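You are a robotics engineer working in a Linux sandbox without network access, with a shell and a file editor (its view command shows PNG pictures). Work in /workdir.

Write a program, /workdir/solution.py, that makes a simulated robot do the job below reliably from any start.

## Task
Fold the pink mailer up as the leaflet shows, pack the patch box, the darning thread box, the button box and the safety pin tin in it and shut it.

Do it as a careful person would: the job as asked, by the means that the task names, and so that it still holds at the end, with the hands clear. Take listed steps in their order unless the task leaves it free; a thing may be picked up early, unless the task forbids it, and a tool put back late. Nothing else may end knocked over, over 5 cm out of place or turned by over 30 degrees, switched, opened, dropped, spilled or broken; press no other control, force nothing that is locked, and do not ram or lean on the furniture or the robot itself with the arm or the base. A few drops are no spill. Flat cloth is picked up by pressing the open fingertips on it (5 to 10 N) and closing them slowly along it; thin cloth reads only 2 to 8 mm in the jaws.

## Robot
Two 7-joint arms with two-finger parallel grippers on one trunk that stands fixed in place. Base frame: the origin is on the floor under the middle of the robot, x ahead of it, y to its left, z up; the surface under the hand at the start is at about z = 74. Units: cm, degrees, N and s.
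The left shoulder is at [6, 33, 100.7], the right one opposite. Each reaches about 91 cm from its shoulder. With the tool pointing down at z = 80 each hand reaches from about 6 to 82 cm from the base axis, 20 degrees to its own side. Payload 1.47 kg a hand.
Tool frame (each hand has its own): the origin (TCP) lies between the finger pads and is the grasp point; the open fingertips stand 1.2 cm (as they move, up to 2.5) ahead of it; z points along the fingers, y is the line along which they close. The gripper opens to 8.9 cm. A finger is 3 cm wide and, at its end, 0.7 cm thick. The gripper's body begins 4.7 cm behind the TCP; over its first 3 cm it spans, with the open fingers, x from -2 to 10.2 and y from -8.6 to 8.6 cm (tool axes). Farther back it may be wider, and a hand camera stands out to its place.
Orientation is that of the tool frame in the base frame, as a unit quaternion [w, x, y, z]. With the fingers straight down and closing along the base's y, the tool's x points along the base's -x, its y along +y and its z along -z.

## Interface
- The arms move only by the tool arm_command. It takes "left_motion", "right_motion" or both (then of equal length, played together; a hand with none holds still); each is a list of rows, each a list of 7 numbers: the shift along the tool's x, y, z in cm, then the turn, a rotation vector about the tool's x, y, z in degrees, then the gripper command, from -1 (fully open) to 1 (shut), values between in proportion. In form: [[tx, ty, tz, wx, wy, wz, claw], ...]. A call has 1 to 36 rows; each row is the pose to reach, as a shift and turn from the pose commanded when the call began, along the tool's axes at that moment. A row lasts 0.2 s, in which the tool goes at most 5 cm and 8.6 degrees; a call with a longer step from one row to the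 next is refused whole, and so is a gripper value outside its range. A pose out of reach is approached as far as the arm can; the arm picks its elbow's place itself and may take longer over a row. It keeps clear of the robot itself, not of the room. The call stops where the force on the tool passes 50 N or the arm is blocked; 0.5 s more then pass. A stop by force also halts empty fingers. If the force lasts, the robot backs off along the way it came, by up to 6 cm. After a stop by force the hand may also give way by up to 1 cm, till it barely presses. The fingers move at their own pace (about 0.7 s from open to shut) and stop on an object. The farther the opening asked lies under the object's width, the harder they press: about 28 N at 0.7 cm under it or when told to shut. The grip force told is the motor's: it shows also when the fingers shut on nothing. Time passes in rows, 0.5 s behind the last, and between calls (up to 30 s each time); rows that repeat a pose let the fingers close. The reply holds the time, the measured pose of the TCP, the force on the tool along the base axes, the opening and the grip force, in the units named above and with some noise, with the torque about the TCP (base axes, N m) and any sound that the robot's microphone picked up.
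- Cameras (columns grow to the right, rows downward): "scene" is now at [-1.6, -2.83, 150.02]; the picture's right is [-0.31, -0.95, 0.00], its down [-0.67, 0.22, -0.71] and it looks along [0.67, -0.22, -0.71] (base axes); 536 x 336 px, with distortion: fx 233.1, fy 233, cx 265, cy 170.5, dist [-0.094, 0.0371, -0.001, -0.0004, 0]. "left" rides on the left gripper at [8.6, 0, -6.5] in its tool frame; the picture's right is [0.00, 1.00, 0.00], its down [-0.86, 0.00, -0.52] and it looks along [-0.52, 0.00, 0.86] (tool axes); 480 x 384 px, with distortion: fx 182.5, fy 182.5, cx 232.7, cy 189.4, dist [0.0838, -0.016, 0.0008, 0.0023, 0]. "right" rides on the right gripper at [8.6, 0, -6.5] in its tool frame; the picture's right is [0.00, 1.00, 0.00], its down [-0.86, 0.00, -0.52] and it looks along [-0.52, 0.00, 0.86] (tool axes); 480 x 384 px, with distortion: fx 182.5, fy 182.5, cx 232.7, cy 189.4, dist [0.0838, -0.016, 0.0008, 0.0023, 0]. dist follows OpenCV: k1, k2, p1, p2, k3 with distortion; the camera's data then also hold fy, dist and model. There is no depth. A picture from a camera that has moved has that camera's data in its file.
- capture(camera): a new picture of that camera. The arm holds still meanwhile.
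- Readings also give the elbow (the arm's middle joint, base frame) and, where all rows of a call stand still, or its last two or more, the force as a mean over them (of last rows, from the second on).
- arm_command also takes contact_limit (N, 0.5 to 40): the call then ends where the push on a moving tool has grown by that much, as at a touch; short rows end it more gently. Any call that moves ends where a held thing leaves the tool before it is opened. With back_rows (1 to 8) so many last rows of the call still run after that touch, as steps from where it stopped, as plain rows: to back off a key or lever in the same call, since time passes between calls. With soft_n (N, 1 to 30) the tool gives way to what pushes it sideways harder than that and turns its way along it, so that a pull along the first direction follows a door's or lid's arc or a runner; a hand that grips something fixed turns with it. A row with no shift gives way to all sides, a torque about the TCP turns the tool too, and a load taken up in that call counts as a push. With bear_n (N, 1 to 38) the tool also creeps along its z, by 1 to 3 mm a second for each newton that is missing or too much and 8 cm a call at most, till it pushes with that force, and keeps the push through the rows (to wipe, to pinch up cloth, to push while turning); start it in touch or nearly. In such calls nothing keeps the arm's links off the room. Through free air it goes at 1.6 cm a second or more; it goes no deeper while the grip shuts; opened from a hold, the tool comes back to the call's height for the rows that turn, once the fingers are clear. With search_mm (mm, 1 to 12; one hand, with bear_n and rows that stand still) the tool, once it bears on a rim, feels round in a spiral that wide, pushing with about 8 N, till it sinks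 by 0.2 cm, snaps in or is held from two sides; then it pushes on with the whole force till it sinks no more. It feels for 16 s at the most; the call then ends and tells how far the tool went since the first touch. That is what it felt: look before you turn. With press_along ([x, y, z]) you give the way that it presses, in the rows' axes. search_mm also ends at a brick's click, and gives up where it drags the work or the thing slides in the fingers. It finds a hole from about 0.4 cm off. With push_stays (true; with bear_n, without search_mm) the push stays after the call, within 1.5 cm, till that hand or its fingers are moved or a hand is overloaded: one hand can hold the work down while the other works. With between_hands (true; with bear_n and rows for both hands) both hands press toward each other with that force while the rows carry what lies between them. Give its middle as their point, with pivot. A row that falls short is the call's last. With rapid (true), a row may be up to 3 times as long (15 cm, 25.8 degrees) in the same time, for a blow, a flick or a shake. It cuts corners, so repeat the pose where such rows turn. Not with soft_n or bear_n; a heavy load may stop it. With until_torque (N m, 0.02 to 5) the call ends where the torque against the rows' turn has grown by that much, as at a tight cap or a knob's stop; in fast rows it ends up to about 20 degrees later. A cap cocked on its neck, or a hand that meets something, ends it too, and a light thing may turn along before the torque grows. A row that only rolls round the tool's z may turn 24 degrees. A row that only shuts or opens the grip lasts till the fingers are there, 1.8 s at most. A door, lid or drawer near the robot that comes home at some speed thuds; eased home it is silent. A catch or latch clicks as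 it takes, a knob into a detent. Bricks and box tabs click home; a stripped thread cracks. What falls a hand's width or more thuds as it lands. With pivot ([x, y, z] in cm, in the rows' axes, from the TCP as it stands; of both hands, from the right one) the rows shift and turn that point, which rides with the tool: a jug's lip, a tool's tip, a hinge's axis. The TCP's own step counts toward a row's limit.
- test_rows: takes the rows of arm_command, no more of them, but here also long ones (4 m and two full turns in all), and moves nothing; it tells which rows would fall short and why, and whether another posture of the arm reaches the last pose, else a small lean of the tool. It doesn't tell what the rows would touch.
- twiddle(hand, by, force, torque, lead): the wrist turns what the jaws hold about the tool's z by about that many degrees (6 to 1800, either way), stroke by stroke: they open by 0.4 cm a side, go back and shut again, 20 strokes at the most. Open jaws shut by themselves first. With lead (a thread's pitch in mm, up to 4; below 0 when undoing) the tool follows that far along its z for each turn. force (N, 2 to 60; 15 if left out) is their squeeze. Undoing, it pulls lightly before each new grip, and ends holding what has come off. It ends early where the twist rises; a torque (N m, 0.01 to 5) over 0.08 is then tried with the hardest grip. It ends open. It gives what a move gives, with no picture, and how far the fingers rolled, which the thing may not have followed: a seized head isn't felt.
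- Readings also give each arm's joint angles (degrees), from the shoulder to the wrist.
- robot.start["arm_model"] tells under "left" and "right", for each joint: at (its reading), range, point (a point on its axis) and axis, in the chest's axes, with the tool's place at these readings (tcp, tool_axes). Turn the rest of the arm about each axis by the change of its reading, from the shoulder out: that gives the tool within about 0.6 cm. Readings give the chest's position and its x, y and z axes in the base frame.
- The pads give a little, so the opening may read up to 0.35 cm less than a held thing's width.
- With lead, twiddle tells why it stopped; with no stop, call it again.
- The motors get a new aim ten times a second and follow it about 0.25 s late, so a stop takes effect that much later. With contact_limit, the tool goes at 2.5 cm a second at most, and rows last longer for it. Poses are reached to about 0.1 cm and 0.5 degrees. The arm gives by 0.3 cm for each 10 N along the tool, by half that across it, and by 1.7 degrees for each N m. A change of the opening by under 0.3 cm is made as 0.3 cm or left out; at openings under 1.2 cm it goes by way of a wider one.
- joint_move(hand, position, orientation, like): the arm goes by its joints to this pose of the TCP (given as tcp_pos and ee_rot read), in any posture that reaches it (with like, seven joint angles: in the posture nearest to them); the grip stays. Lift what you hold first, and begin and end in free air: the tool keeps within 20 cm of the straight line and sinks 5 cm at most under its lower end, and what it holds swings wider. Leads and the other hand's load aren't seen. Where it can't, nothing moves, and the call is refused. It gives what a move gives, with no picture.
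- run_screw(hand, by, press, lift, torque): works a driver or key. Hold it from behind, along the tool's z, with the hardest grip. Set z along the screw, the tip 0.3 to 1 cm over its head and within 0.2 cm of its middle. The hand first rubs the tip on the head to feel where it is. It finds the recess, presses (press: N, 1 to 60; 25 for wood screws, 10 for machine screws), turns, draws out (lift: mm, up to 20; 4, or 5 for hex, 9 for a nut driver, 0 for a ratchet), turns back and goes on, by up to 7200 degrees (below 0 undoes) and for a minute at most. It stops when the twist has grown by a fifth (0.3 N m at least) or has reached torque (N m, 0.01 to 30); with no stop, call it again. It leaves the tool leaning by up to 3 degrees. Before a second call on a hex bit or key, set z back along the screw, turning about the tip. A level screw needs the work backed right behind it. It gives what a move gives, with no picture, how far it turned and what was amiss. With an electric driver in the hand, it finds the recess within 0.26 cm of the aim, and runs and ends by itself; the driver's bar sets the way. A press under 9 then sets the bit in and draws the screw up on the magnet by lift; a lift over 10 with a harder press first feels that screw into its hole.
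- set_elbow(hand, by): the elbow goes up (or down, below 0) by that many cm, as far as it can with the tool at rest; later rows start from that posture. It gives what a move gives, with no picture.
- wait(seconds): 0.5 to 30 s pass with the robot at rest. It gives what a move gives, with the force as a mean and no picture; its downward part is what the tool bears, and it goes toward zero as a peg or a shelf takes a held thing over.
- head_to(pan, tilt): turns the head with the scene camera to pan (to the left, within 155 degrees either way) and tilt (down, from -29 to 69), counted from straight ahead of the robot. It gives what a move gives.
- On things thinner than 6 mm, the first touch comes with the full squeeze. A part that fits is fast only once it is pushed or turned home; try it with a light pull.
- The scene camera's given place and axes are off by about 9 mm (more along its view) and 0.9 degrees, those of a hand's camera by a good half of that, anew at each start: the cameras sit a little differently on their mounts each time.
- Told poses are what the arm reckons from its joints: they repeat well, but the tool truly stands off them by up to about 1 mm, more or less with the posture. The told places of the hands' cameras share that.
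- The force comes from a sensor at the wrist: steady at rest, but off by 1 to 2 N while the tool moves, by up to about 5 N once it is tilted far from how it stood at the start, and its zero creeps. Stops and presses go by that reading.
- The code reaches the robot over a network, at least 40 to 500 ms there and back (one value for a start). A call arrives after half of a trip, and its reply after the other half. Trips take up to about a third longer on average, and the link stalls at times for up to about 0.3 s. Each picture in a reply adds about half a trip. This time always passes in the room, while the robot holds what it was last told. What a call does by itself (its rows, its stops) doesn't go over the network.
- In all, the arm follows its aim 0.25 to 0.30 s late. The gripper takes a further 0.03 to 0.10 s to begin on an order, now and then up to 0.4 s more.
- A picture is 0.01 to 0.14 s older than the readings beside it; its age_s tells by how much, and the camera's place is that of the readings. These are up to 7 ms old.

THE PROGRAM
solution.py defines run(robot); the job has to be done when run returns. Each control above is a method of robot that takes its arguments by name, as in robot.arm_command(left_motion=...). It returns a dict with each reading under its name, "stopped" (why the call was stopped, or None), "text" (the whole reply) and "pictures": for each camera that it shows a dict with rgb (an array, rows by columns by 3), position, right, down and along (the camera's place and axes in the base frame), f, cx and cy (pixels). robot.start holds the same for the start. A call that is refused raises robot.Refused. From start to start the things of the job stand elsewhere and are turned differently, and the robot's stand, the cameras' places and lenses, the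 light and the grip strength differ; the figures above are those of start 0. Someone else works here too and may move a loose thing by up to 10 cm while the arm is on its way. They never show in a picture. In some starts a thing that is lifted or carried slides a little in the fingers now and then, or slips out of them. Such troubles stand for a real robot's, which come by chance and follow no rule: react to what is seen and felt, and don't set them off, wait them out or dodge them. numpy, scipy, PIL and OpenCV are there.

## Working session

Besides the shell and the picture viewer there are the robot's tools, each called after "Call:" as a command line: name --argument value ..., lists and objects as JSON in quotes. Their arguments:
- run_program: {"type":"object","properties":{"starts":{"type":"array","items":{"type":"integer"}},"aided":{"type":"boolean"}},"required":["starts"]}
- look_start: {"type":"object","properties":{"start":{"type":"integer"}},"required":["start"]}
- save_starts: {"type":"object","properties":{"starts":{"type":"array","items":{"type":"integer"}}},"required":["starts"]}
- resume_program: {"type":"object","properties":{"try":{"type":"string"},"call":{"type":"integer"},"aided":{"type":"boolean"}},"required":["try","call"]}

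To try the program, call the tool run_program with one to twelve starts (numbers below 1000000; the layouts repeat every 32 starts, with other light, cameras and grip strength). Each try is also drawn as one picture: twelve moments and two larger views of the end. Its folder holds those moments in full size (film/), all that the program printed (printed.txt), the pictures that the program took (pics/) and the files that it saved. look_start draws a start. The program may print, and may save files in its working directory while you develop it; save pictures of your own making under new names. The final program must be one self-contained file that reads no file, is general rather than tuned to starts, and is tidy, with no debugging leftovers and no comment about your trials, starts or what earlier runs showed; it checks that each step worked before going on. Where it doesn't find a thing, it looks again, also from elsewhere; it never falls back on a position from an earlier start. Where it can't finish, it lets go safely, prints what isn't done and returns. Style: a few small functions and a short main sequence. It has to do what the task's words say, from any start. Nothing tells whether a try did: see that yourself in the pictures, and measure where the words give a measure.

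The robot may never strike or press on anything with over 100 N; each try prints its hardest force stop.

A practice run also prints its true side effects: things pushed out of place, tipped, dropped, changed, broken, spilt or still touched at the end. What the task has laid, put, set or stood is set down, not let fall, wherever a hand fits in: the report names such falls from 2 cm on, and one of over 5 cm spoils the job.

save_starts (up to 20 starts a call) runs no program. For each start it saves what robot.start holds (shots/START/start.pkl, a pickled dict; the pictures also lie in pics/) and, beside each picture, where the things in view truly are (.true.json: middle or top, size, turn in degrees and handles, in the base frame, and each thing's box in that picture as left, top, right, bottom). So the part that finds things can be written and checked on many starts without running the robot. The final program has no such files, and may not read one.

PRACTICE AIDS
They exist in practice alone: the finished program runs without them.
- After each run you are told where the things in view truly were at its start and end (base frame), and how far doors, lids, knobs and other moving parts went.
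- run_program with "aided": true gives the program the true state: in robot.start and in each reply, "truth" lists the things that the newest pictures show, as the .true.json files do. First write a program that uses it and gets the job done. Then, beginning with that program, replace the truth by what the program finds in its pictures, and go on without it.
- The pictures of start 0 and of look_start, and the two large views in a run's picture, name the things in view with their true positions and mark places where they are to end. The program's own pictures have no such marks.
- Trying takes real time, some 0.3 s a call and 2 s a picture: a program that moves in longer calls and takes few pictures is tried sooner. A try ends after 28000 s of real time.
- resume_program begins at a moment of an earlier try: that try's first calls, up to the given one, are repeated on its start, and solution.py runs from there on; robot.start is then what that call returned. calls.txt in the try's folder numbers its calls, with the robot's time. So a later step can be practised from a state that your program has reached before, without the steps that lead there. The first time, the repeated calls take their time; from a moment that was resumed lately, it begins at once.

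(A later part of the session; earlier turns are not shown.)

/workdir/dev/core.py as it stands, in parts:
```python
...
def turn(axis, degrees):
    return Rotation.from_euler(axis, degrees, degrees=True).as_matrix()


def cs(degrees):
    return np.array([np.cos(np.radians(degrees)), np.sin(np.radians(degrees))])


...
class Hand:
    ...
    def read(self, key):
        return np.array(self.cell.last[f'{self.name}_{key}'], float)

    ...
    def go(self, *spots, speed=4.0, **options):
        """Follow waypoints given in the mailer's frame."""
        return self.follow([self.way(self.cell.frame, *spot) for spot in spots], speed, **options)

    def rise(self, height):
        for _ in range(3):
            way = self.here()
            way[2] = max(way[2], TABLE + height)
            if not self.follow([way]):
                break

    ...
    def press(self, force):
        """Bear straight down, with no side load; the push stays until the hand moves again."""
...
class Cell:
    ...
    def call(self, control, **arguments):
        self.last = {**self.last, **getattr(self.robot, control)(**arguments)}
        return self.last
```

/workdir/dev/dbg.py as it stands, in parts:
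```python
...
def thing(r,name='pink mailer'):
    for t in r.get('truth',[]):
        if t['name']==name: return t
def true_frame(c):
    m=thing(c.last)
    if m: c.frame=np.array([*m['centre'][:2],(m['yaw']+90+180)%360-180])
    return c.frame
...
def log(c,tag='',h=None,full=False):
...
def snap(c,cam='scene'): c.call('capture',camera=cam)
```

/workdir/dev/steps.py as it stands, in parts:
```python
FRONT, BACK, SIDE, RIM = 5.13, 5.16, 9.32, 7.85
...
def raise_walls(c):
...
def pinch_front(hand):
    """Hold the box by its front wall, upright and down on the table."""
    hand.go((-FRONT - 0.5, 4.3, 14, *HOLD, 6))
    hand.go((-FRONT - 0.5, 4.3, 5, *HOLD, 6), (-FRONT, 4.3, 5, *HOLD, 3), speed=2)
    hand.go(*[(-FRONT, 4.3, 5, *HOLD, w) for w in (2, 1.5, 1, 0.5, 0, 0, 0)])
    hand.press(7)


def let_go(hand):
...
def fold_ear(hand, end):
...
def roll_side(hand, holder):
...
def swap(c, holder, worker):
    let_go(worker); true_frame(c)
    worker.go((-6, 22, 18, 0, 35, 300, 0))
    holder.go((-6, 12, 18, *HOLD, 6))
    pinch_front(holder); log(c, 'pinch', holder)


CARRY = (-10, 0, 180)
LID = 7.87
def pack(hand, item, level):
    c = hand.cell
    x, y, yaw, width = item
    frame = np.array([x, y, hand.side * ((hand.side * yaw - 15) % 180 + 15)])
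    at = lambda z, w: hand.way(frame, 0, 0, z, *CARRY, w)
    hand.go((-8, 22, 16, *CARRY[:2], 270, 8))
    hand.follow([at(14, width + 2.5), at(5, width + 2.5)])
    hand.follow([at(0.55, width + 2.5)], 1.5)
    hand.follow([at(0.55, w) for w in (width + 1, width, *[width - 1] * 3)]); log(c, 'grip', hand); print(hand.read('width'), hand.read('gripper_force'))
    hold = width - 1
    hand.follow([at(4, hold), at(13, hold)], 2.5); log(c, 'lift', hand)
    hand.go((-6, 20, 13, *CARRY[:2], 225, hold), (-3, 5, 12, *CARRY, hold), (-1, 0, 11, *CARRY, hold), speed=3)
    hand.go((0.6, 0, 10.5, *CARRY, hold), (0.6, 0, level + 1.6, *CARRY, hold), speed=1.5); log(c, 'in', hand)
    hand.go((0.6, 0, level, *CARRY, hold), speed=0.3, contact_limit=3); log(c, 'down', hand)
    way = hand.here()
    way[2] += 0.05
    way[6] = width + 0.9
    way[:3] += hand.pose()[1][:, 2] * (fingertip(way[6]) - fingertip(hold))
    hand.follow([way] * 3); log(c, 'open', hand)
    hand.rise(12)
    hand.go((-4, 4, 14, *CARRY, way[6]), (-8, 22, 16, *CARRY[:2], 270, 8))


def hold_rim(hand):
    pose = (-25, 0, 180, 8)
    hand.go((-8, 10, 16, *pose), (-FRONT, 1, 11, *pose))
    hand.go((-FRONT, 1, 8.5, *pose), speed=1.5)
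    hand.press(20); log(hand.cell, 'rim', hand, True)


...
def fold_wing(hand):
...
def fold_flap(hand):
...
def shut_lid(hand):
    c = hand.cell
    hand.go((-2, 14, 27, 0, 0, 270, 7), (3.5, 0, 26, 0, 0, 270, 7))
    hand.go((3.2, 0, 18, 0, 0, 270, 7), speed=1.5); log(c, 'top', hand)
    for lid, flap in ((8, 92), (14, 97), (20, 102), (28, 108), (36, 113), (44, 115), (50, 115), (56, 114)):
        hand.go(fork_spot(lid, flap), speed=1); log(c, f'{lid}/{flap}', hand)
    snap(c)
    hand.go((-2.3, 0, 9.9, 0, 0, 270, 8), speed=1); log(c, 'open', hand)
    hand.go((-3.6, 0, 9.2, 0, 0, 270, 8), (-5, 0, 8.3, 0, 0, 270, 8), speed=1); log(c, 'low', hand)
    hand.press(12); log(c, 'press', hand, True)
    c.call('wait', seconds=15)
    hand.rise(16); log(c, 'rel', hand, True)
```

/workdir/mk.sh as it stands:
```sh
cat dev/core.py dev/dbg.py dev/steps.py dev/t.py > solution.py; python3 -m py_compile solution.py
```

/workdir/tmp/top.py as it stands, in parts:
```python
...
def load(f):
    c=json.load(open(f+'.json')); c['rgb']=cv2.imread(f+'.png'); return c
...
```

View /workdir/runs/045_start19/film.png

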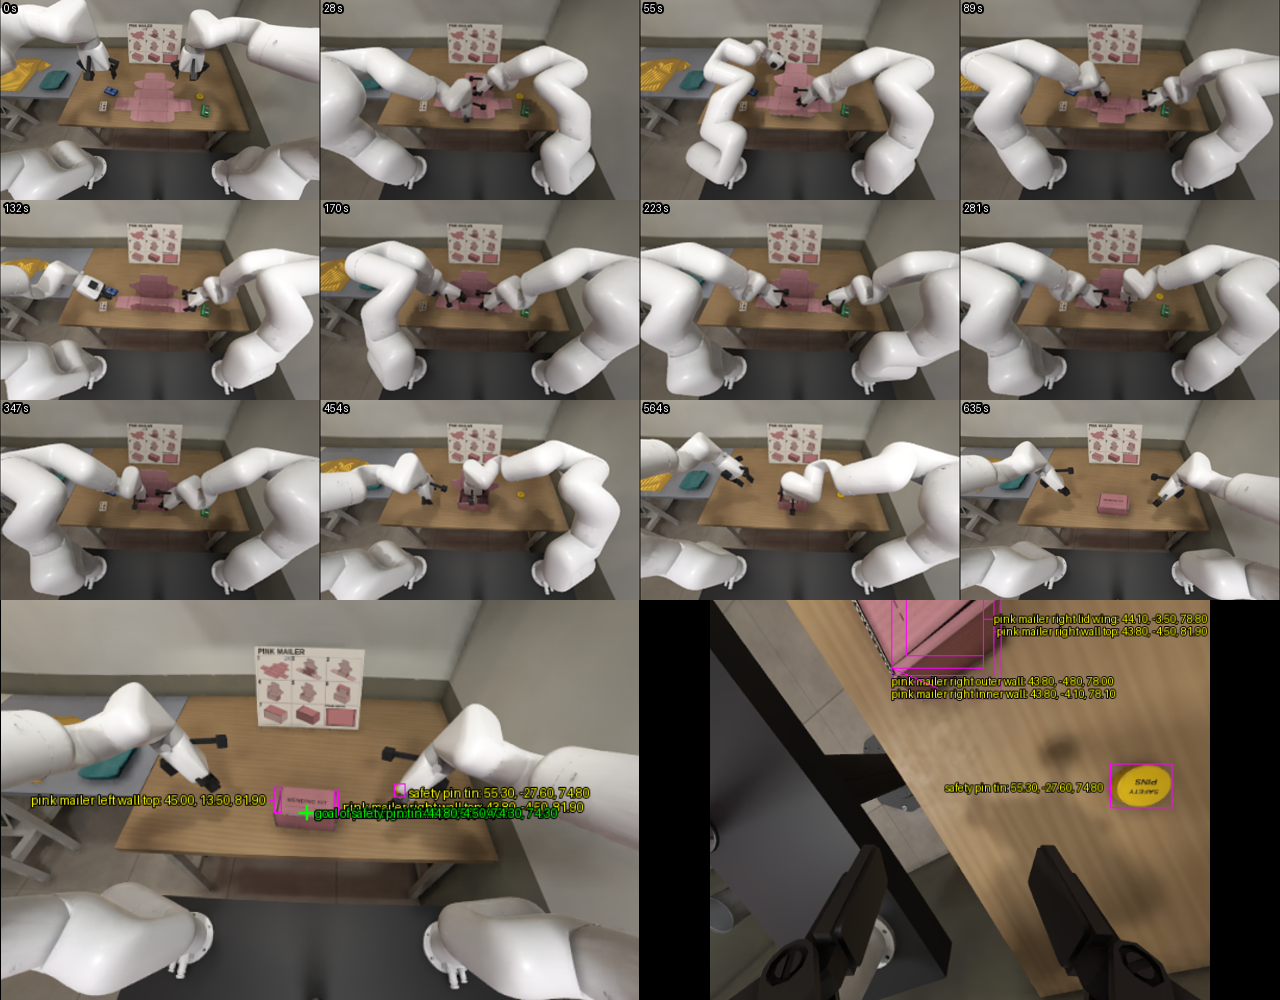

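```bash
cd /workdir; cat runs/045_start19/printed.txt | tail -70; tail -40 runs/045_start19/calls.txt | cut -c1-150; ls tmp dev; cat tmp/ortho.py; cat tmp/top.py
```

```text
grip  #5 L[ 7.3 31.3  0.6] F[ 0.1 -0.3 -0.2] LbE=90 LiW=89 LoW=90 RWt=87 RbE=90 RfE=90 RiW=93 RoW=90 
5.11 19.9
lift  #6 L[ 7.2 31.4 12.9] F[-0.1 -0.3 -0.2] LWt=91 
in    #8 L[0.6 0.1 1.9] F[ 0.2 -0.4  0.4] LfE=90 bW=89 fW=89 
  !9 stopped in row 7 (left hand): the force on the tool changed by as much as was asked; the commanded pose now lies on the row's line, as far along as the tool got
down  #9 L[0.7 0.  0.5] F[ 0.  -0.4  0.7]  tip-base0.1
open  #10 L[0.6 0.  0.8] F[ 0.1 -0.4  0.4]  tip-base0.3
[('pink ', [0.1, 0.0, 0.1], 90, 0), ('patch', [0.6, 0.0, 1.1], 0, 0), ('darni', [-3.0, -33.5, 0.8], 167, 0), ('butto', [-5.6, 32.9, 0.8], 12, 0), ('safet', [8.0, -30.8, 0.8], 163, 0)]
grip  #16 R[ -3.1 -33.4   0.5] F[-0.   0.6 -0.4]  
4.91 21.8
lift  #17 R[ -3.  -33.4  13.1] F[-0.2  0.7 -0.6]  
in    #19 R[0.6 0.  3.5] F[-0.1  0.6 -0.4]  
  !20 stopped in row 7 (right hand): the force on the tool changed by as much as was asked; the commanded pose now lies on the row's line, as far along as the tool got
down  #20 R[0.6 0.  2.2] F[0.5 0.3 1. ]  
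open  #21 R[0.5 0.  2.4] F[0.4 0.4 0.3]  
[('pink ', [0.0, 0.0, 0.1], 90, 0), ('patch', [0.5, 0.0, 1.1], 0, 0), ('darni', [0.6, 0.0, 2.7], 0, 0), ('butto', [-5.7, 32.8, 0.8], 12, 0), ('safet', [7.9, -30.8, 0.8], 163, 0)]
grip  #27 L[-5.7 32.8  0.5] F[ 0.  -0.3  0.1]  
4.41 23.8
lift  #28 L[-5.8 32.9 13. ] F[ 0.2 -0.3  0. ]  
in    #30 L[0.6 0.  5.2] F[ 0.4 -0.5  0.1]  
  !31 stopped in row 7 (left hand): the force on the tool changed by as much as was asked; the commanded pose now lies on the row's line, as far along as the tool got
down  #31 L[ 0.7 -0.   3.9] F[ 0.4 -0.4  1.3]  
open  #32 L[ 0.6 -0.   4.1] F[ 0.4 -0.4  0.2]  
[('pink ', [0.0, 0.0, 0.1], 90, 0), ('patch', [0.5, 0.0, 1.1], 0, 0), ('darni', [0.6, 0.0, 2.7], 0, 0), ('butto', [0.6, -0.1, 4.4], 0, 0), ('safet', [7.9, -30.8, 0.8], 163, 0)]
grip  #38 R[  7.8 -30.9   0.4] F[0.3 0.9 3.8]  
4.1 0.6
lift  #39 R[  7.9 -30.8  12.9] F[0.1 0.8 0.1]  
in    #41 R[ 0.7 -0.1  6.8] F[0.2 0.4 0.2]  
  !42 stopped in row 7 (right hand): the force on the tool changed by as much as was asked; the commanded pose now lies on the row's line, as far along as the tool got
down  #42 R[0.6 0.  5.4] F[0.2 0.1 1.5]  
open  #43 R[0.5 0.  5.7] F[0.1 0.3 0.1]  
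[('pink ', [0.0, 0.0, 0.1], 90, 0), ('patch', [0.5, 0.0, 1.1], 0, 0), ('darni', [0.6, 0.0, 2.7], 0, 0), ('butto', [0.6, -0.1, 4.4], 0, 0), ('safet', [9.5, -31.6, 0.8], 152, 0)]
rim   #49 L[-4.8  1.   7.8] F[ 0.6  1.3 19.9] LWt=90 LfE=90 LiW=89 LoW=90 RWt=87 RfE=90 RiW=93 bW=89 fW=91 tip-fW0.0
wing  #51 R[  4.8 -13.1  11.8] F[ 2.1 -0.5 -0.8] RlG=35 l=3 tip-RG0.0,finger-RG0.0
wing  #52 R[ 3.5 -9.1 11.6] F[ 1.8 -1.  -0.4] RlG=90 tip-RG0.0
wing  #53 R[ 3.6 -6.2 11.7] F[ 0.7 -0.9 -1.1] RlG=128 l=0 tip-l0.1,tip-RG0.0,finger-l0.1,finger-RG0.1
wing  #54 R[ 4.5 -5.8 11.7] F[ 1.1  0.3 -0.9] w1.36 RlG=161 fW=91 tip-l0.0,tip-RG0.0,finger-l0.0,finger-RG0.0
1.33
rel   #56 R[  3.5 -20.   14. ] F[ 0.8  0.7 -0.9] LWt=90 LfE=90 LiW=90 LoW=90 RWt=86 RfE=90 RiW=93 bW=90 fW=91 
rim   #64 R[-5.1 -1.   7.8] F[ 0.8  0.4 17.6] LWt=90 LfE=90 RWt=86 RfE=90 RiW=93 RlG=93 RoW=90 bW=90 fW=90 tip-fW0.0
wing  #66 L[ 4.8 13.2 11.7] F[1.2 1.7 0. ] LlG=34 l=3 tip-LG0.0,finger-LG0.0
wing  #67 L[ 3.5  9.  11.7] F[0.7 0.8 0.8] LlG=92 tip-LG0.1
wing  #68 L[ 3.6  6.2 11.7] F[-0.   0.8  0.4] LlG=128 l=-0 tip-l0.2,tip-LG0.0,finger-l0.2,finger-LG0.3
wing  #69 L[ 4.6  5.9 11.8] F[0.  0.  0.3] w1.40 LlG=160 tip-l0.0,tip-LG0.0,finger-l0.0,finger-LG0.0
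1.4
rel   #71 L[ 3.5 20.1 13.9] F[ 0.5 -0.3  0.2] LWt=90 LfE=90 RWt=86 RfE=90 RiW=93 RlG=93 RoW=90 bW=90 fW=91 
pinch #73 L[ 5.3  5.3 22.1] F[0.4 2.1 0.4] w0.27 LlG=92 tip-T0.0,finger-T0.0
flap  #74 L[ 1.   5.2 21.1] F[-0.1  3.3  0.6] w0.31 T=27 l=9 tip-T0.0,finger-T0.0
flap  #75 L[-0.4  5.2 17.2] F[0.1 3.5 2. ] w0.31 T=90 tip-T0.0,finger-T0.0,finger-LG0.2
rel   #77 L[ 0.1 15.9 19.9] F[ 0.4 -0.2  0.7] LWt=90 LfE=90 RWt=86 RfE=90 RiW=93 RlG=93 RoW=90 bW=91 fW=91 l=1 
top   #83 L[ 3.2  0.  18.1] F[-0.2 -0.1  2. ] T=85 l=4 tip-T0.1
8/92  #84 L[ 1.2 -0.  16.9] F[0.6 0.1 2.4] T=87 l=12 tip-T0.1
14/97 #85 L[ 0.5 -0.  15.8] F[-0.   0.6  3.1] T=93 l=17 tip-T0.0
20/102#86 L[-0.1 -0.  14.5] F[-0.  -1.1  3.3] T=99 l=23 tip-T0.0
28/108#87 L[-0.3  0.  13. ] F[-0.9  0.1  3.1] T=108 l=28 tip-l0.2,tip-T0.0
36/113#88 L[-0.2  0.  12. ] F[0.1 0.5 4.6] T=115 tip-l0.0,tip-T0.0
44/115#89 L[-0.5 -0.  11.3] F[0.7 0.  8. ] l=36 tip-l0.0,tip-T0.0
50/115#90 L[-0.7 -0.1 10.6] F[-0.3  0.3  8.8] l=45 tip-l0.0,tip-T0.0,finger-T0.4
56/114#91 L[-0.9 -0.1 10.2] F[ 0.1 -1.3  8.5] l=53 tip-l0.0,tip-T0.0,finger-T0.2
open  #93 L[-2.3  0.2  9.8] F[ 3.1 -0.1  5.1] T=109 fW=89 l=57 dM[-0.2  0.1  0. ] tilt0 tip-l0.0
low   #94 L[-5.1  0.   8.2] F[2.2 0.3 4. ] T=94 l=86 dM[-2.5 -0.  -1. ] tilt0 tip-l0.0
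press #96 L[-4.5  0.   7.5] F[4.2 0.7 9.8] LWt=89 LiW=90 LlG=92 RWt=86 RiW=93 RlG=93 T=88 bW=91 fW=89 l=92 dM[-2.5 -0.  -1. ] tilt0 tip-l0.0
rel   #99 L[-5.   0.2 16.1] F[ 0.3 -0.4  0.1] LWt=89 LiW=90 LlG=92 RWt=86 RiW=93 RlG=93 T=88 bW=91 fW=89 l=92 dM[-3.3 -0.1 -1. ] tilt0 
end   #101 L[-8. 24. 18.] F[0.1 0.  0.2] w1.01 R[ -8.1 -24.   18. ] F[ 0.2  0.2 -0.5] LWt=89 LfE=90 LlG=92 LoW=90 RWt=86 RbE=90 RfE=90 RiW=93 RlG=93 RoW=90 dM[-3.3 -0.1 -1. ] tilt0
197 515.4 s arm_command
198 516.8 s arm_command
199 522.9 s arm_command
200 525.1 s arm_command
201 527.5 s arm_command
202 529.3 s arm_command
203 531.3 s arm_command
204 535.0 s wait
205 538.8 s arm_command
206 541.4 s arm_command
207 544.5 s arm_command
208 546.7 s arm_command
209 550.1 s arm_command
210 553.9 s wait
211 558.2 s arm_command
212 561.2 s arm_command
213 562.4 s arm_command
214 563.6 s arm_command
215 568.0 s arm_command
216 572.4 s arm_command
217 574.6 s arm_command
218 576.2 s arm_command
219 577.6 s arm_command
220 579.0 s arm_command
221 580.4 s arm_command
222 581.8 s arm_command
223 583.1 s arm_command
224 584.3 s arm_command
225 586.1 s arm_command
226 586.3 s capture
227 587.8 s arm_command
228 589.6 s arm_command
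229 591.4 s arm_command
230 592.8 s arm_command
231 608.5 s wait
232 609.8 s arm_command
233 611.0 s arm_command
234 613.4 s arm_command
235 634.1 s wait
236 634.3 s capture
dev:
core.py
dbg.py
e1.py
e10.py
e11.py
e2.py
e3.py
e4.py
e5.py
e6.py
e7.py
e8.py
e9.py
elb.py
lib0.py
mont.py
s1.py
steps.py
t.py
t_pack.py

tmp:
a.png
b.png
e3b.py
geo.py
k.py
m.png
o.png
ortho.py
post.py
post2.py
s0.png
top.py
top0.png
top1.png
import json,numpy as np,cv2
def load(f):
    c=json.load(open(f+'.json')); c['rgb']=cv2.imread(f+'.png'); return c
def proj(c,P):
    d=P-np.array(c['position']); z=d@np.array(c['along']); x=d@np.array(c['right'])/z; y=d@np.array(c['down'])/z
    k1,k2,p1,p2,k3=c['dist']; r=x*x+y*y; g=1+k1*r+k2*r*r+k3*r**3
    return np.stack([c['f']*(x*g+2*p1*x*y+p2*(r+2*x*x))+c['cx'], c['fy']*(y*g+p1*(r+2*y*y)+2*p2*x*y)+c['cy']],-1)
S=30
X,Y=np.meshgrid(np.arange(32,-15,-1/S),np.arange(28,-28,-1/S),indexing='ij')
P=np.stack([X+41.8,Y-5,X*0+74.28],-1)
out=[]
for n in ['011','014']:
    c=load(f'runs/004_start31/pics/{n}_left'); uv=proj(c,P).astype('f4')
    o=cv2.remap(c['rgb'],uv[...,0],uv[...,1],cv2.INTER_CUBIC); out.append(o)
g=[o.max(-1)>90 for o in out]
o=np.where((g[1]&(X>5))[...,None]|~g[0][...,None],out[1],out[0]); o=out[1].copy()
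for x in range(-14,32,2):
    r=int((32-x)*S); cv2.line(o,(0,r),(o.shape[1],r),(255,255,0) if x%10==0 else (120,120,120),1); cv2.putText(o,str(x),(2,r-2),0,.5,(0,255,255))
for y in range(-26,28,2):
    r=int((28-y)*S); cv2.line(o,(r,0),(r,o.shape[0]),(255,255,0) if y%10==0 else (120,120,120),1); cv2.putText(o,str(y),(r,14),0,.5,(0,255,255))
cv2.imwrite('tmp/o.png',o)
import json,numpy as np,cv2,sys
def load(f):
    c=json.load(open(f+'.json')); c['rgb']=cv2.imread(f+'.png'); return c
def proj(c,P):
    d=P-np.array(c['position']); z=d@np.array(c['along']); x=d@np.array(c['right'])/z; y=d@np.array(c['down'])/z
    k1,k2,p1,p2,k3=c['dist']; r=x*x+y*y; g=1+k1*r+k2*r*r+k3*r**3
    return np.stack([c['f']*(x*g+2*p1*x*y+p2*(r+2*x*x))+c['cx'], c['fy']*(y*g+p1*(r+2*y*y)+2*p2*x*y)+c['cy']],-1)
S=2.4
X,Y=np.meshgrid(np.arange(115,5,-1/S),np.arange(80,-80,-1/S),indexing='ij')
for k in (0,1):
    ims=[]
    for n in range(16*k,16*k+16):
        c=load(f'shots/{n}/pics/000_scene'); uv=proj(c,np.stack([X,Y,X*0+74.1],-1)).astype('f4')
        o=cv2.remap(c['rgb'],uv[...,0],uv[...,1],cv2.INTER_LINEAR)
        for x in (30,50,70,90): r=int((115-x)*S); cv2.line(o,(0,r),(8,r),(0,255,255),1); cv2.circle(o,(int(80*S),r),1,(0,255,255),-1)
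        for t in json.load(open(f'shots/{n}/pics/000_scene.true.json'))['things']:
            if 'mailer' not in t['name']: cv2.circle(o,(int((80-t['centre'][1])*S),int((115-t['centre'][0])*S)),3,(0,0,255),-1)
        cv2.putText(o,str(n),(2,14),0,.5,(0,255,255)); ims.append(o)
    cv2.imwrite(f'tmp/top{k}.png',np.vstack([np.hstack(ims[i:i+4]) for i in range(0,16,4)]))
```

View /workdir/tmp/top0.png

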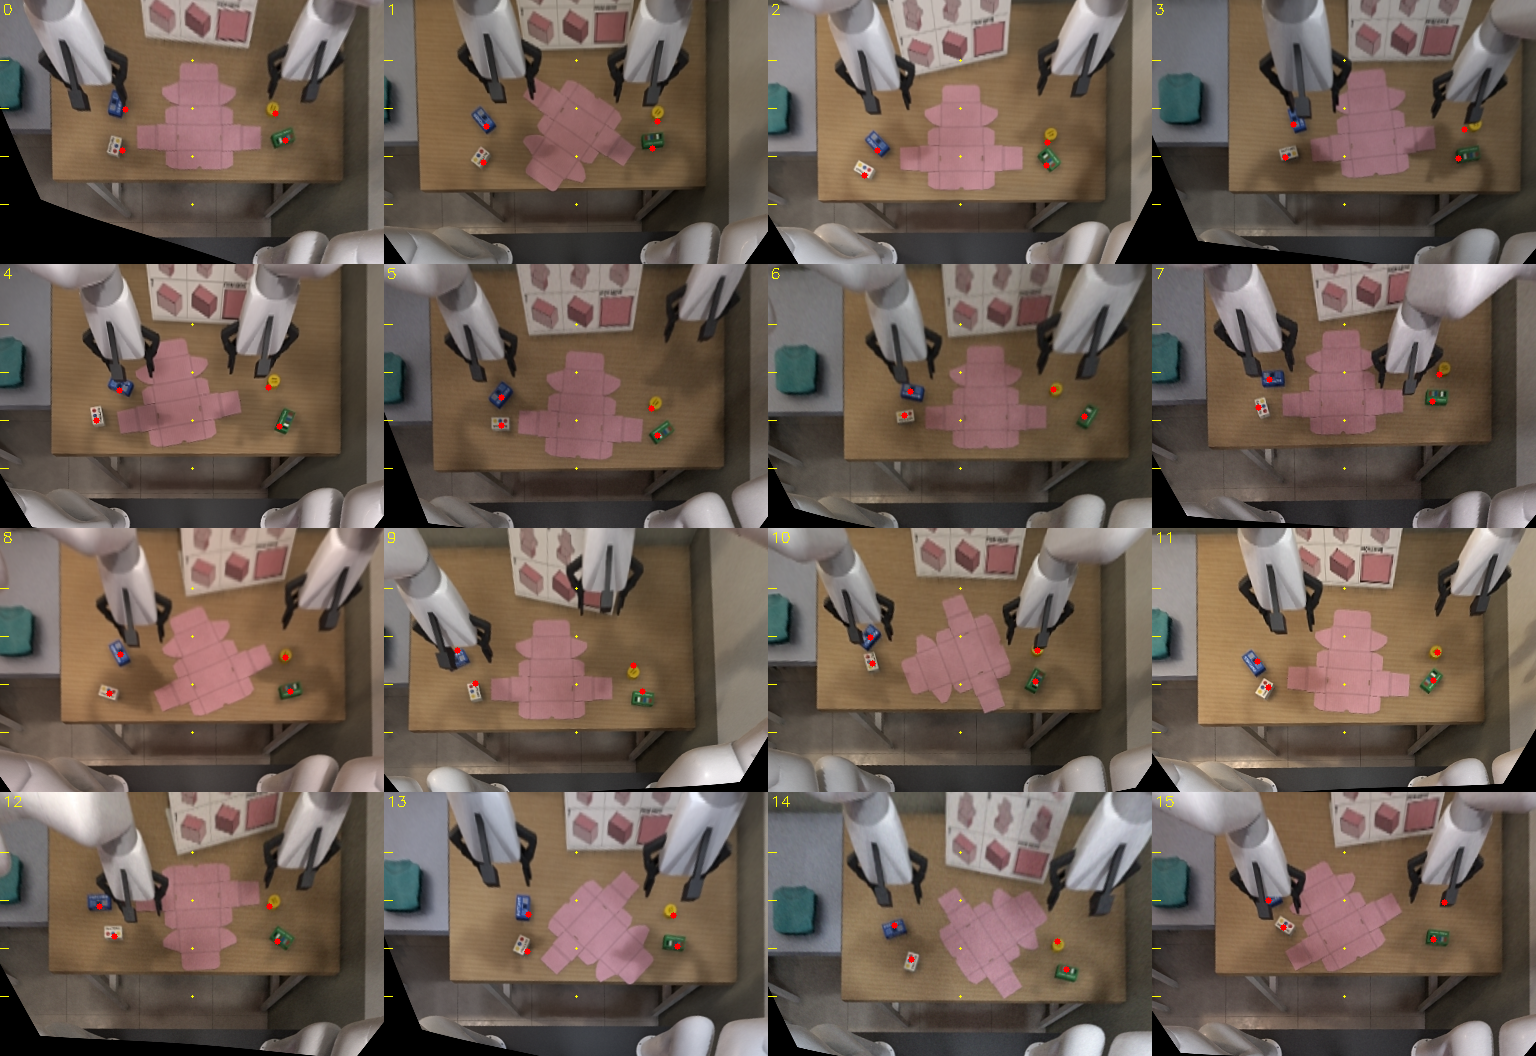

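View /workdir/tmp/top1.png

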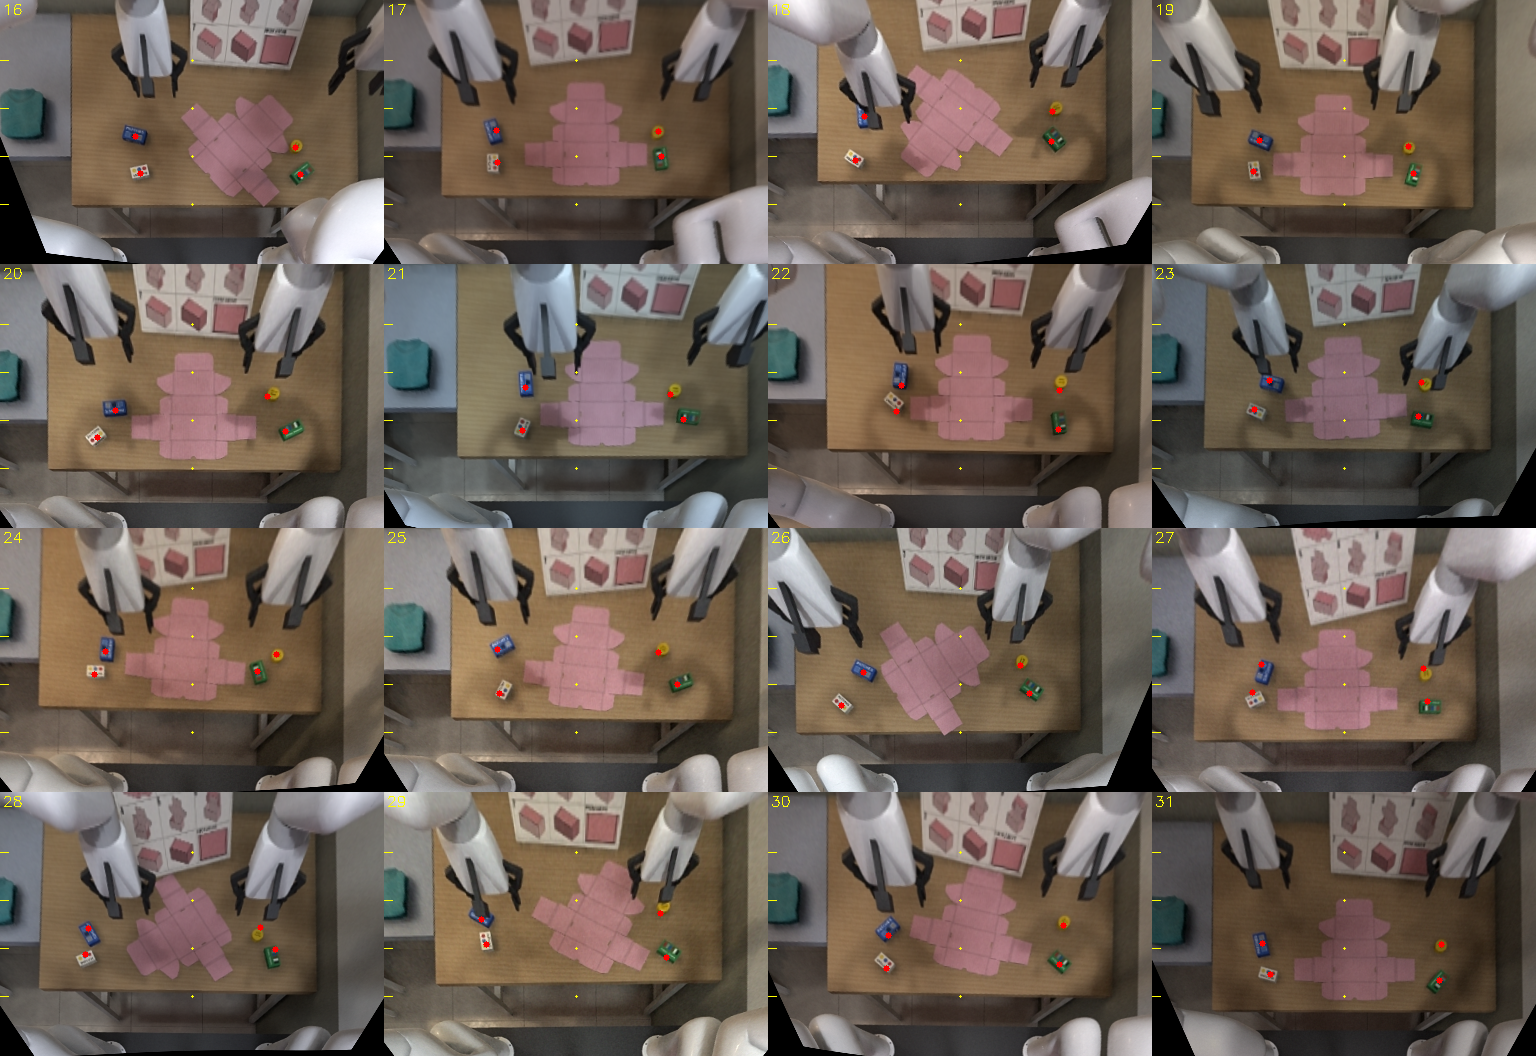

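```bash
cd /workdir; python3 - <<'E'
import json,glob,pickle,numpy as np
for n in range(32):
    T={}
    for f in glob.glob(f'shots/{n}/pics/*.true.json'):
        for t in json.load(open(f))['things']: T[t['name']]=t
    s=pickle.load(open(f'shots/{n}/start.pkl','rb'))
    o=f'{n:2d} '
    for k in ('pink mailer','patch box','button box','darning thread box','safety pin tin'):
        t=T.get(k)
        o+=f"{k[:3]}({t['centre'][0]:.0f},{t['centre'][1]:.0f},{(t['yaw']+(90 if k=='pink mailer' else 0)+180)%360-180:.0f}) " if t else f'{k[:3]}(-) '
    print(o, 'head',s['head pan, tilt'],'L',np.round(s['left_tcp_pos']).astype(int),'R',np.round(s['right_tcp_pos']).astype(int))
print(s.keys()); print(T.keys()); print(T['pink mailer'])
E
```

```text
 0 pin(57,-5,0) pat(69,28,165) but(52,29,-16) dar(56,-39,-70) saf(68,-35,-20)  head [-18.2, 44.9] L [ 42  19 106] R [ 49 -28 102]
 1 pin(62,-2,145) pat(62,37,39) but(47,39,143) dar(53,-32,96) saf(64,-34,-42)  head [0.9, 51.7] L [ 44  16 105] R [ 44 -16 104]
 2 pin(47,0,0) pat(52,34,44) but(42,40,61) dar(46,-36,-141) saf(56,-36,-67)  head [2.6, 55.5] L [ 42  19 103] R [ 48 -26 101]
 3 pin(54,-10,6) pat(63,21,-162) but(49,24,-76) dar(49,-48,-81) saf(61,-50,-165)  head [-8.1, 51.9] L [ 38   8 108] R [ 45 -28  99]
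 4 pin(52,7,10) pat(62,30,-113) but(50,40,-171) dar(48,-36,-23) saf(64,-32,85)  head [-3.4, 53.0] L [ 43  17 101] R [ 44 -14 101]
 5 pin(47,-1,-5) pat(59,31,140) but(48,31,89) dar(44,-34,-55) saf(55,-31,-40)  head [-7.3, 56.5] L [47 22 98] R [ 56 -30  98]
 6 pin(52,-10,0) pat(62,20,78) but(52,23,98) dar(52,-52,149) saf(63,-39,93)  head [-12.2, 52.5] L [ 45  12 102] R [ 40 -24 108]
 7 pin(57,2,1) pat(67,31,92) but(55,36,15) dar(58,-37,86) saf(69,-40,98)  head [-4.9, 51.3] L [ 42  19 106] R [ 44 -15  99]
 8 pin(53,-9,23) pat(62,30,28) but(46,34,72) dar(47,-41,103) saf(61,-39,-25)  head [-3.3, 53.7] L [ 44  13 101] R [ 47 -30 103]
 9 pin(52,10,0) pat(64,49,-63) but(50,42,-167) dar(47,-28,-97) saf(58,-24,-49)  head [4.3, 51.1] L [ 41  28 102] R [ 54  -6 103]
10 pin(63,-6,111) pat(69,38,140) but(59,36,-165) dar(51,-31,-28) saf(64,-32,-32)  head [7.1, 52.5] L [48 25 98] R [ 46 -19  99]
11 pin(52,-3,-4) pat(59,36,36) but(48,31,149) dar(51,-37,140) saf(63,-39,-49)  head [2.8, 51.5] L [ 45  12 105] R [ 54 -32  99]
12 pin(70,-1,-177) pat(67,38,-88) but(55,32,-89) dar(53,-36,-124) saf(67,-32,-156)  head [-4.2, 49.6] L [44 15 98] R [ 50 -24 101]
13 pin(59,-8,-133) pat(64,20,-3) but(48,20,155) dar(50,-42,-96) saf(64,-41,-173)  head [-13.1, 52.7] L [ 44  15 105] R [ 40 -24 107]
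14 pin(54,-8,-56) pat(59,27,-71) but(45,20,164) dar(41,-44,76) saf(53,-40,69)  head [-10.2, 54.8] L [ 44  15 104] R [ 38 -26 108]
15 pin(57,1,29) pat(70,32,116) but(58,25,58) dar(54,-37,-97) saf(69,-42,70)  head [-2.5, 51.0] L [ 43  18 101] R [ 46 -23 101]
16 pin(51,-16,-47) pat(58,23,-105) but(43,21,102) dar(42,-45,-52) saf(54,-43,-27)  head [-7.7, 55.2] L [ 49   9 101] R [ 43 -38 107]
17 pin(52,-5,0) pat(61,33,17) but(47,33,1) dar(50,-36,-172) saf(60,-34,-56)  head [-7.0, 53.8] L [ 42  19 107] R [ 52 -31  98]
18 pin(69,1,142) pat(66,40,4) but(48,44,57) dar(56,-38,40) saf(68,-39,-67)  head [7.3, 50.0] L [ 42  19 101] R [ 54 -25  99]
19 pin(47,5,0) pat(56,35,68) but(44,38,9) dar(43,-29,-16) saf(54,-27,160)  head [1.3, 55.6] L [ 39  25 108] R [ 45 -12 103]
20 pin(47,0,0) pat(54,32,95) but(43,39,-50) dar(45,-39,116) saf(60,-32,-107)  head [-1.6, 53.3] L [ 42  19 108] R [ 43 -18 104]
21 pin(52,-10,0) pat(64,21,4) but(46,22,156) dar(50,-45,-98) saf(60,-39,83)  head [-8.2, 53.9] L [ 39   5 107] R [ 45 -34 103]
22 pin(52,-5,0) pat(64,24,174) but(54,27,51) dar(46,-41,8) saf(62,-41,85)  head [-1.8, 52.7] L [ 48  11 102] R [ 43 -24 104]
23 pin(57,0,3) pat(66,31,-105) but(54,37,-113) dar(51,-31,80) saf(66,-32,137)  head [3.1, 51.5] L [50 19 98] R [ 46 -21  99]
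24 pin(57,3,-4) pat(64,36,177) but(54,40,90) dar(55,-27,-162) saf(62,-35,89)  head [4.8, 51.9] L [ 43  17 105] R [ 43 -18 108]
25 pin(52,-2,-6) pat(64,33,-61) but(46,32,-27) dar(50,-42,109) saf(63,-34,54)  head [-5.5, 53.0] L [ 43  18 108] R [ 44 -23 108]
26 pin(52,17,-58) pat(55,40,-117) but(41,49,-132) dar(46,-29,55) saf(58,-25,-22)  head [5.3, 55.7] L [ 36  29 108] R [ 45 -12 101]
27 pin(47,4,0) pat(58,34,161) but(46,38,-65) dar(43,-35,-91) saf(57,-33,-173)  head [0.6, 54.7] L [ 41  21 108] R [ 42 -20 102]
28 pin(62,-1,122) pat(58,43,-150) but(47,44,115) dar(49,-35,13) saf(59,-29,71)  head [1.3, 51.1] L [ 43  17 103] R [ 43 -18 104]
29 pin(54,-6,-27) pat(62,39,59) but(51,37,-173) dar(46,-38,55) saf(64,-35,105)  head [-0.2, 53.2] L [ 42  20 103] R [ 49 -21  98]
30 pin(52,-5,-12) pat(55,30,-46) but(42,31,49) dar(43,-42,48) saf(59,-43,-149)  head [-8.6, 54.4] L [ 37  13 108] R [ 43 -26 105]
31 pin(42,-5,0) pat(52,34,12) but(39,31,74) dar(36,-40,-40) saf(51,-41,-148)  head [-2.4, 58.0] L [52 20 99] R [ 48 -28 101]
dict_keys(['stopped', 'text', 'clock', 'left_tcp_pos', 'left_ee_rot', 'left_contact_force', 'left_torque', 'left_width', 'left_gripper_force', 'left_joint angles', 'left_elbow', 'right_tcp_pos', 'right_ee_rot', 'right_contact_force', 'right_torque', 'right_width', 'right_gripper_force', 'right_joint angles', 'right_elbow', 'chest position', 'chest axes', 'head pan, tilt', 'pictures', 'arm_model'])
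dict_keys(['pink mailer', 'patch box', 'pink mailer inside', 'darning thread box', 'button box', 'safety pin tin', 'pink mailer left inner wall', 'pink mailer right inner wall', 'pink mailer left wall top', 'pink mailer right wall top', 'pink mailer left back ear', 'pink mailer right outer wall', 'pink mailer left outer wall', 'pink mailer right back ear', 'pink mailer left lid wing', 'pink mailer right lid wing'])
{'name': 'pink mailer', 'centre': [41.8, -5.0, 74.1], 'size': [18.6, 10.3, 0.3], 'yaw': -90.0, 'tilt': 0, 'foot_top_z': [74.0, 74.3], 'box': [-18, 5, 128, 107]}
```

```bash
cd /workdir; python3 - <<'E'
s=open('dev/steps.py').read()
a=s.index("    snap(c)\n    hand.go((-2.3, 0, 9.9")
s=s[:a]+'''    for lid in range(62, 93, 6):
        x, z = np.array([BACK, LID]) + 3.9 * cs(90 + lid) + 0.15 * cs(lid)
        width = np.interp(lid, [56, 68], [5.8, 8])
        hand.go((x - width / 2, 0, z, 0, 0, 270, width), speed=1); log(c, f'arc{lid}', hand)
    hand.press(15); log(c, 'press', hand, True)
    c.call('wait', seconds=5)
    hand.rise(12); log(c, 'rel', hand, True)
    hand.go((-3.5, 0, 12, 0, 0, 180, 8), (-3.5, 0, 9.5, 0, 0, 180, 8))
    hand.press(12); log(c, 'press', hand, True)
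    c.call('wait', seconds=10)
    hand.rise(16); log(c, 'rel', hand, True)
'''
s=s.replace("(0.6, 0,","(0.35, 0,")
open('dev/steps.py','w').write(s)
E
cat > dev/t.py <<'E'
ITEMS={'patch box':5.2,'darning thread box':5.0,'button box':4.4,'safety pin tin':4.8}
def items(c):
    Q=turn('z',c.frame[2])
    print([(t['name'][:5],(Q.T@(t['centre']-np.array([*c.frame[:2],74]))).round(1).tolist(),round(t['yaw']-c.frame[2])%180,t['tilt']) for t in c.last['truth'] if 'tilt' in t])
def run(robot):
    c=Cell(robot); L,R=c.left,c.right; true_frame(c); items(c)
    raise_walls(c); true_frame(c)
    pinch_front(R); log(c,'pinch',R,True)
    fold_ear(L,-1); fold_ear(L,1); L.go((-4,22,16,0,45,540,0),(-4,22,16,0,45,360,0))
    swap(c,L,R); R.go((-8, 22, 16, 0, 45, 360, 0), (-8, 22, 16, 0, 45, 540, 0))
    fold_ear(R,-1); fold_ear(R,1); R.go((-4,22,16,0,45,540,0),(-4,22,16,0,45,360,0))
    roll_side(R,L)
    swap(c,R,L)
    roll_side(L,R); let_go(R); log(c,'end',None,True)
    R.go((-8, 22, 16, *CARRY[:2], 270, 8)); items(c)
    for h,n,z in ((L,'patch box',.3),(R,'darning thread box',1.9),(L,'button box',3.6),(R,'safety pin tin',5.2)):
        true_frame(c); t=thing(c.last,n); pack(h,(*t['centre'][:2],t['yaw'],ITEMS[n]),z); items(c)
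    true_frame(c); hold_rim(L); fold_wing(R); R.go((-8,24,18,0,20,300,8)); L.rise(14); L.go((-8,24,18,0,20,300,1))
    true_frame(c); hold_rim(R); fold_wing(L); fold_flap(L); R.rise(14); R.go((-8,24,18,0,20,300,8))
    true_frame(c); shut_lid(L); L.go((-8,24,18,0,20,300,1)); c.call('wait',seconds=20); log(c,'end',None,True); items(c)
E
sh mk.sh
```

```text
(no output)
```

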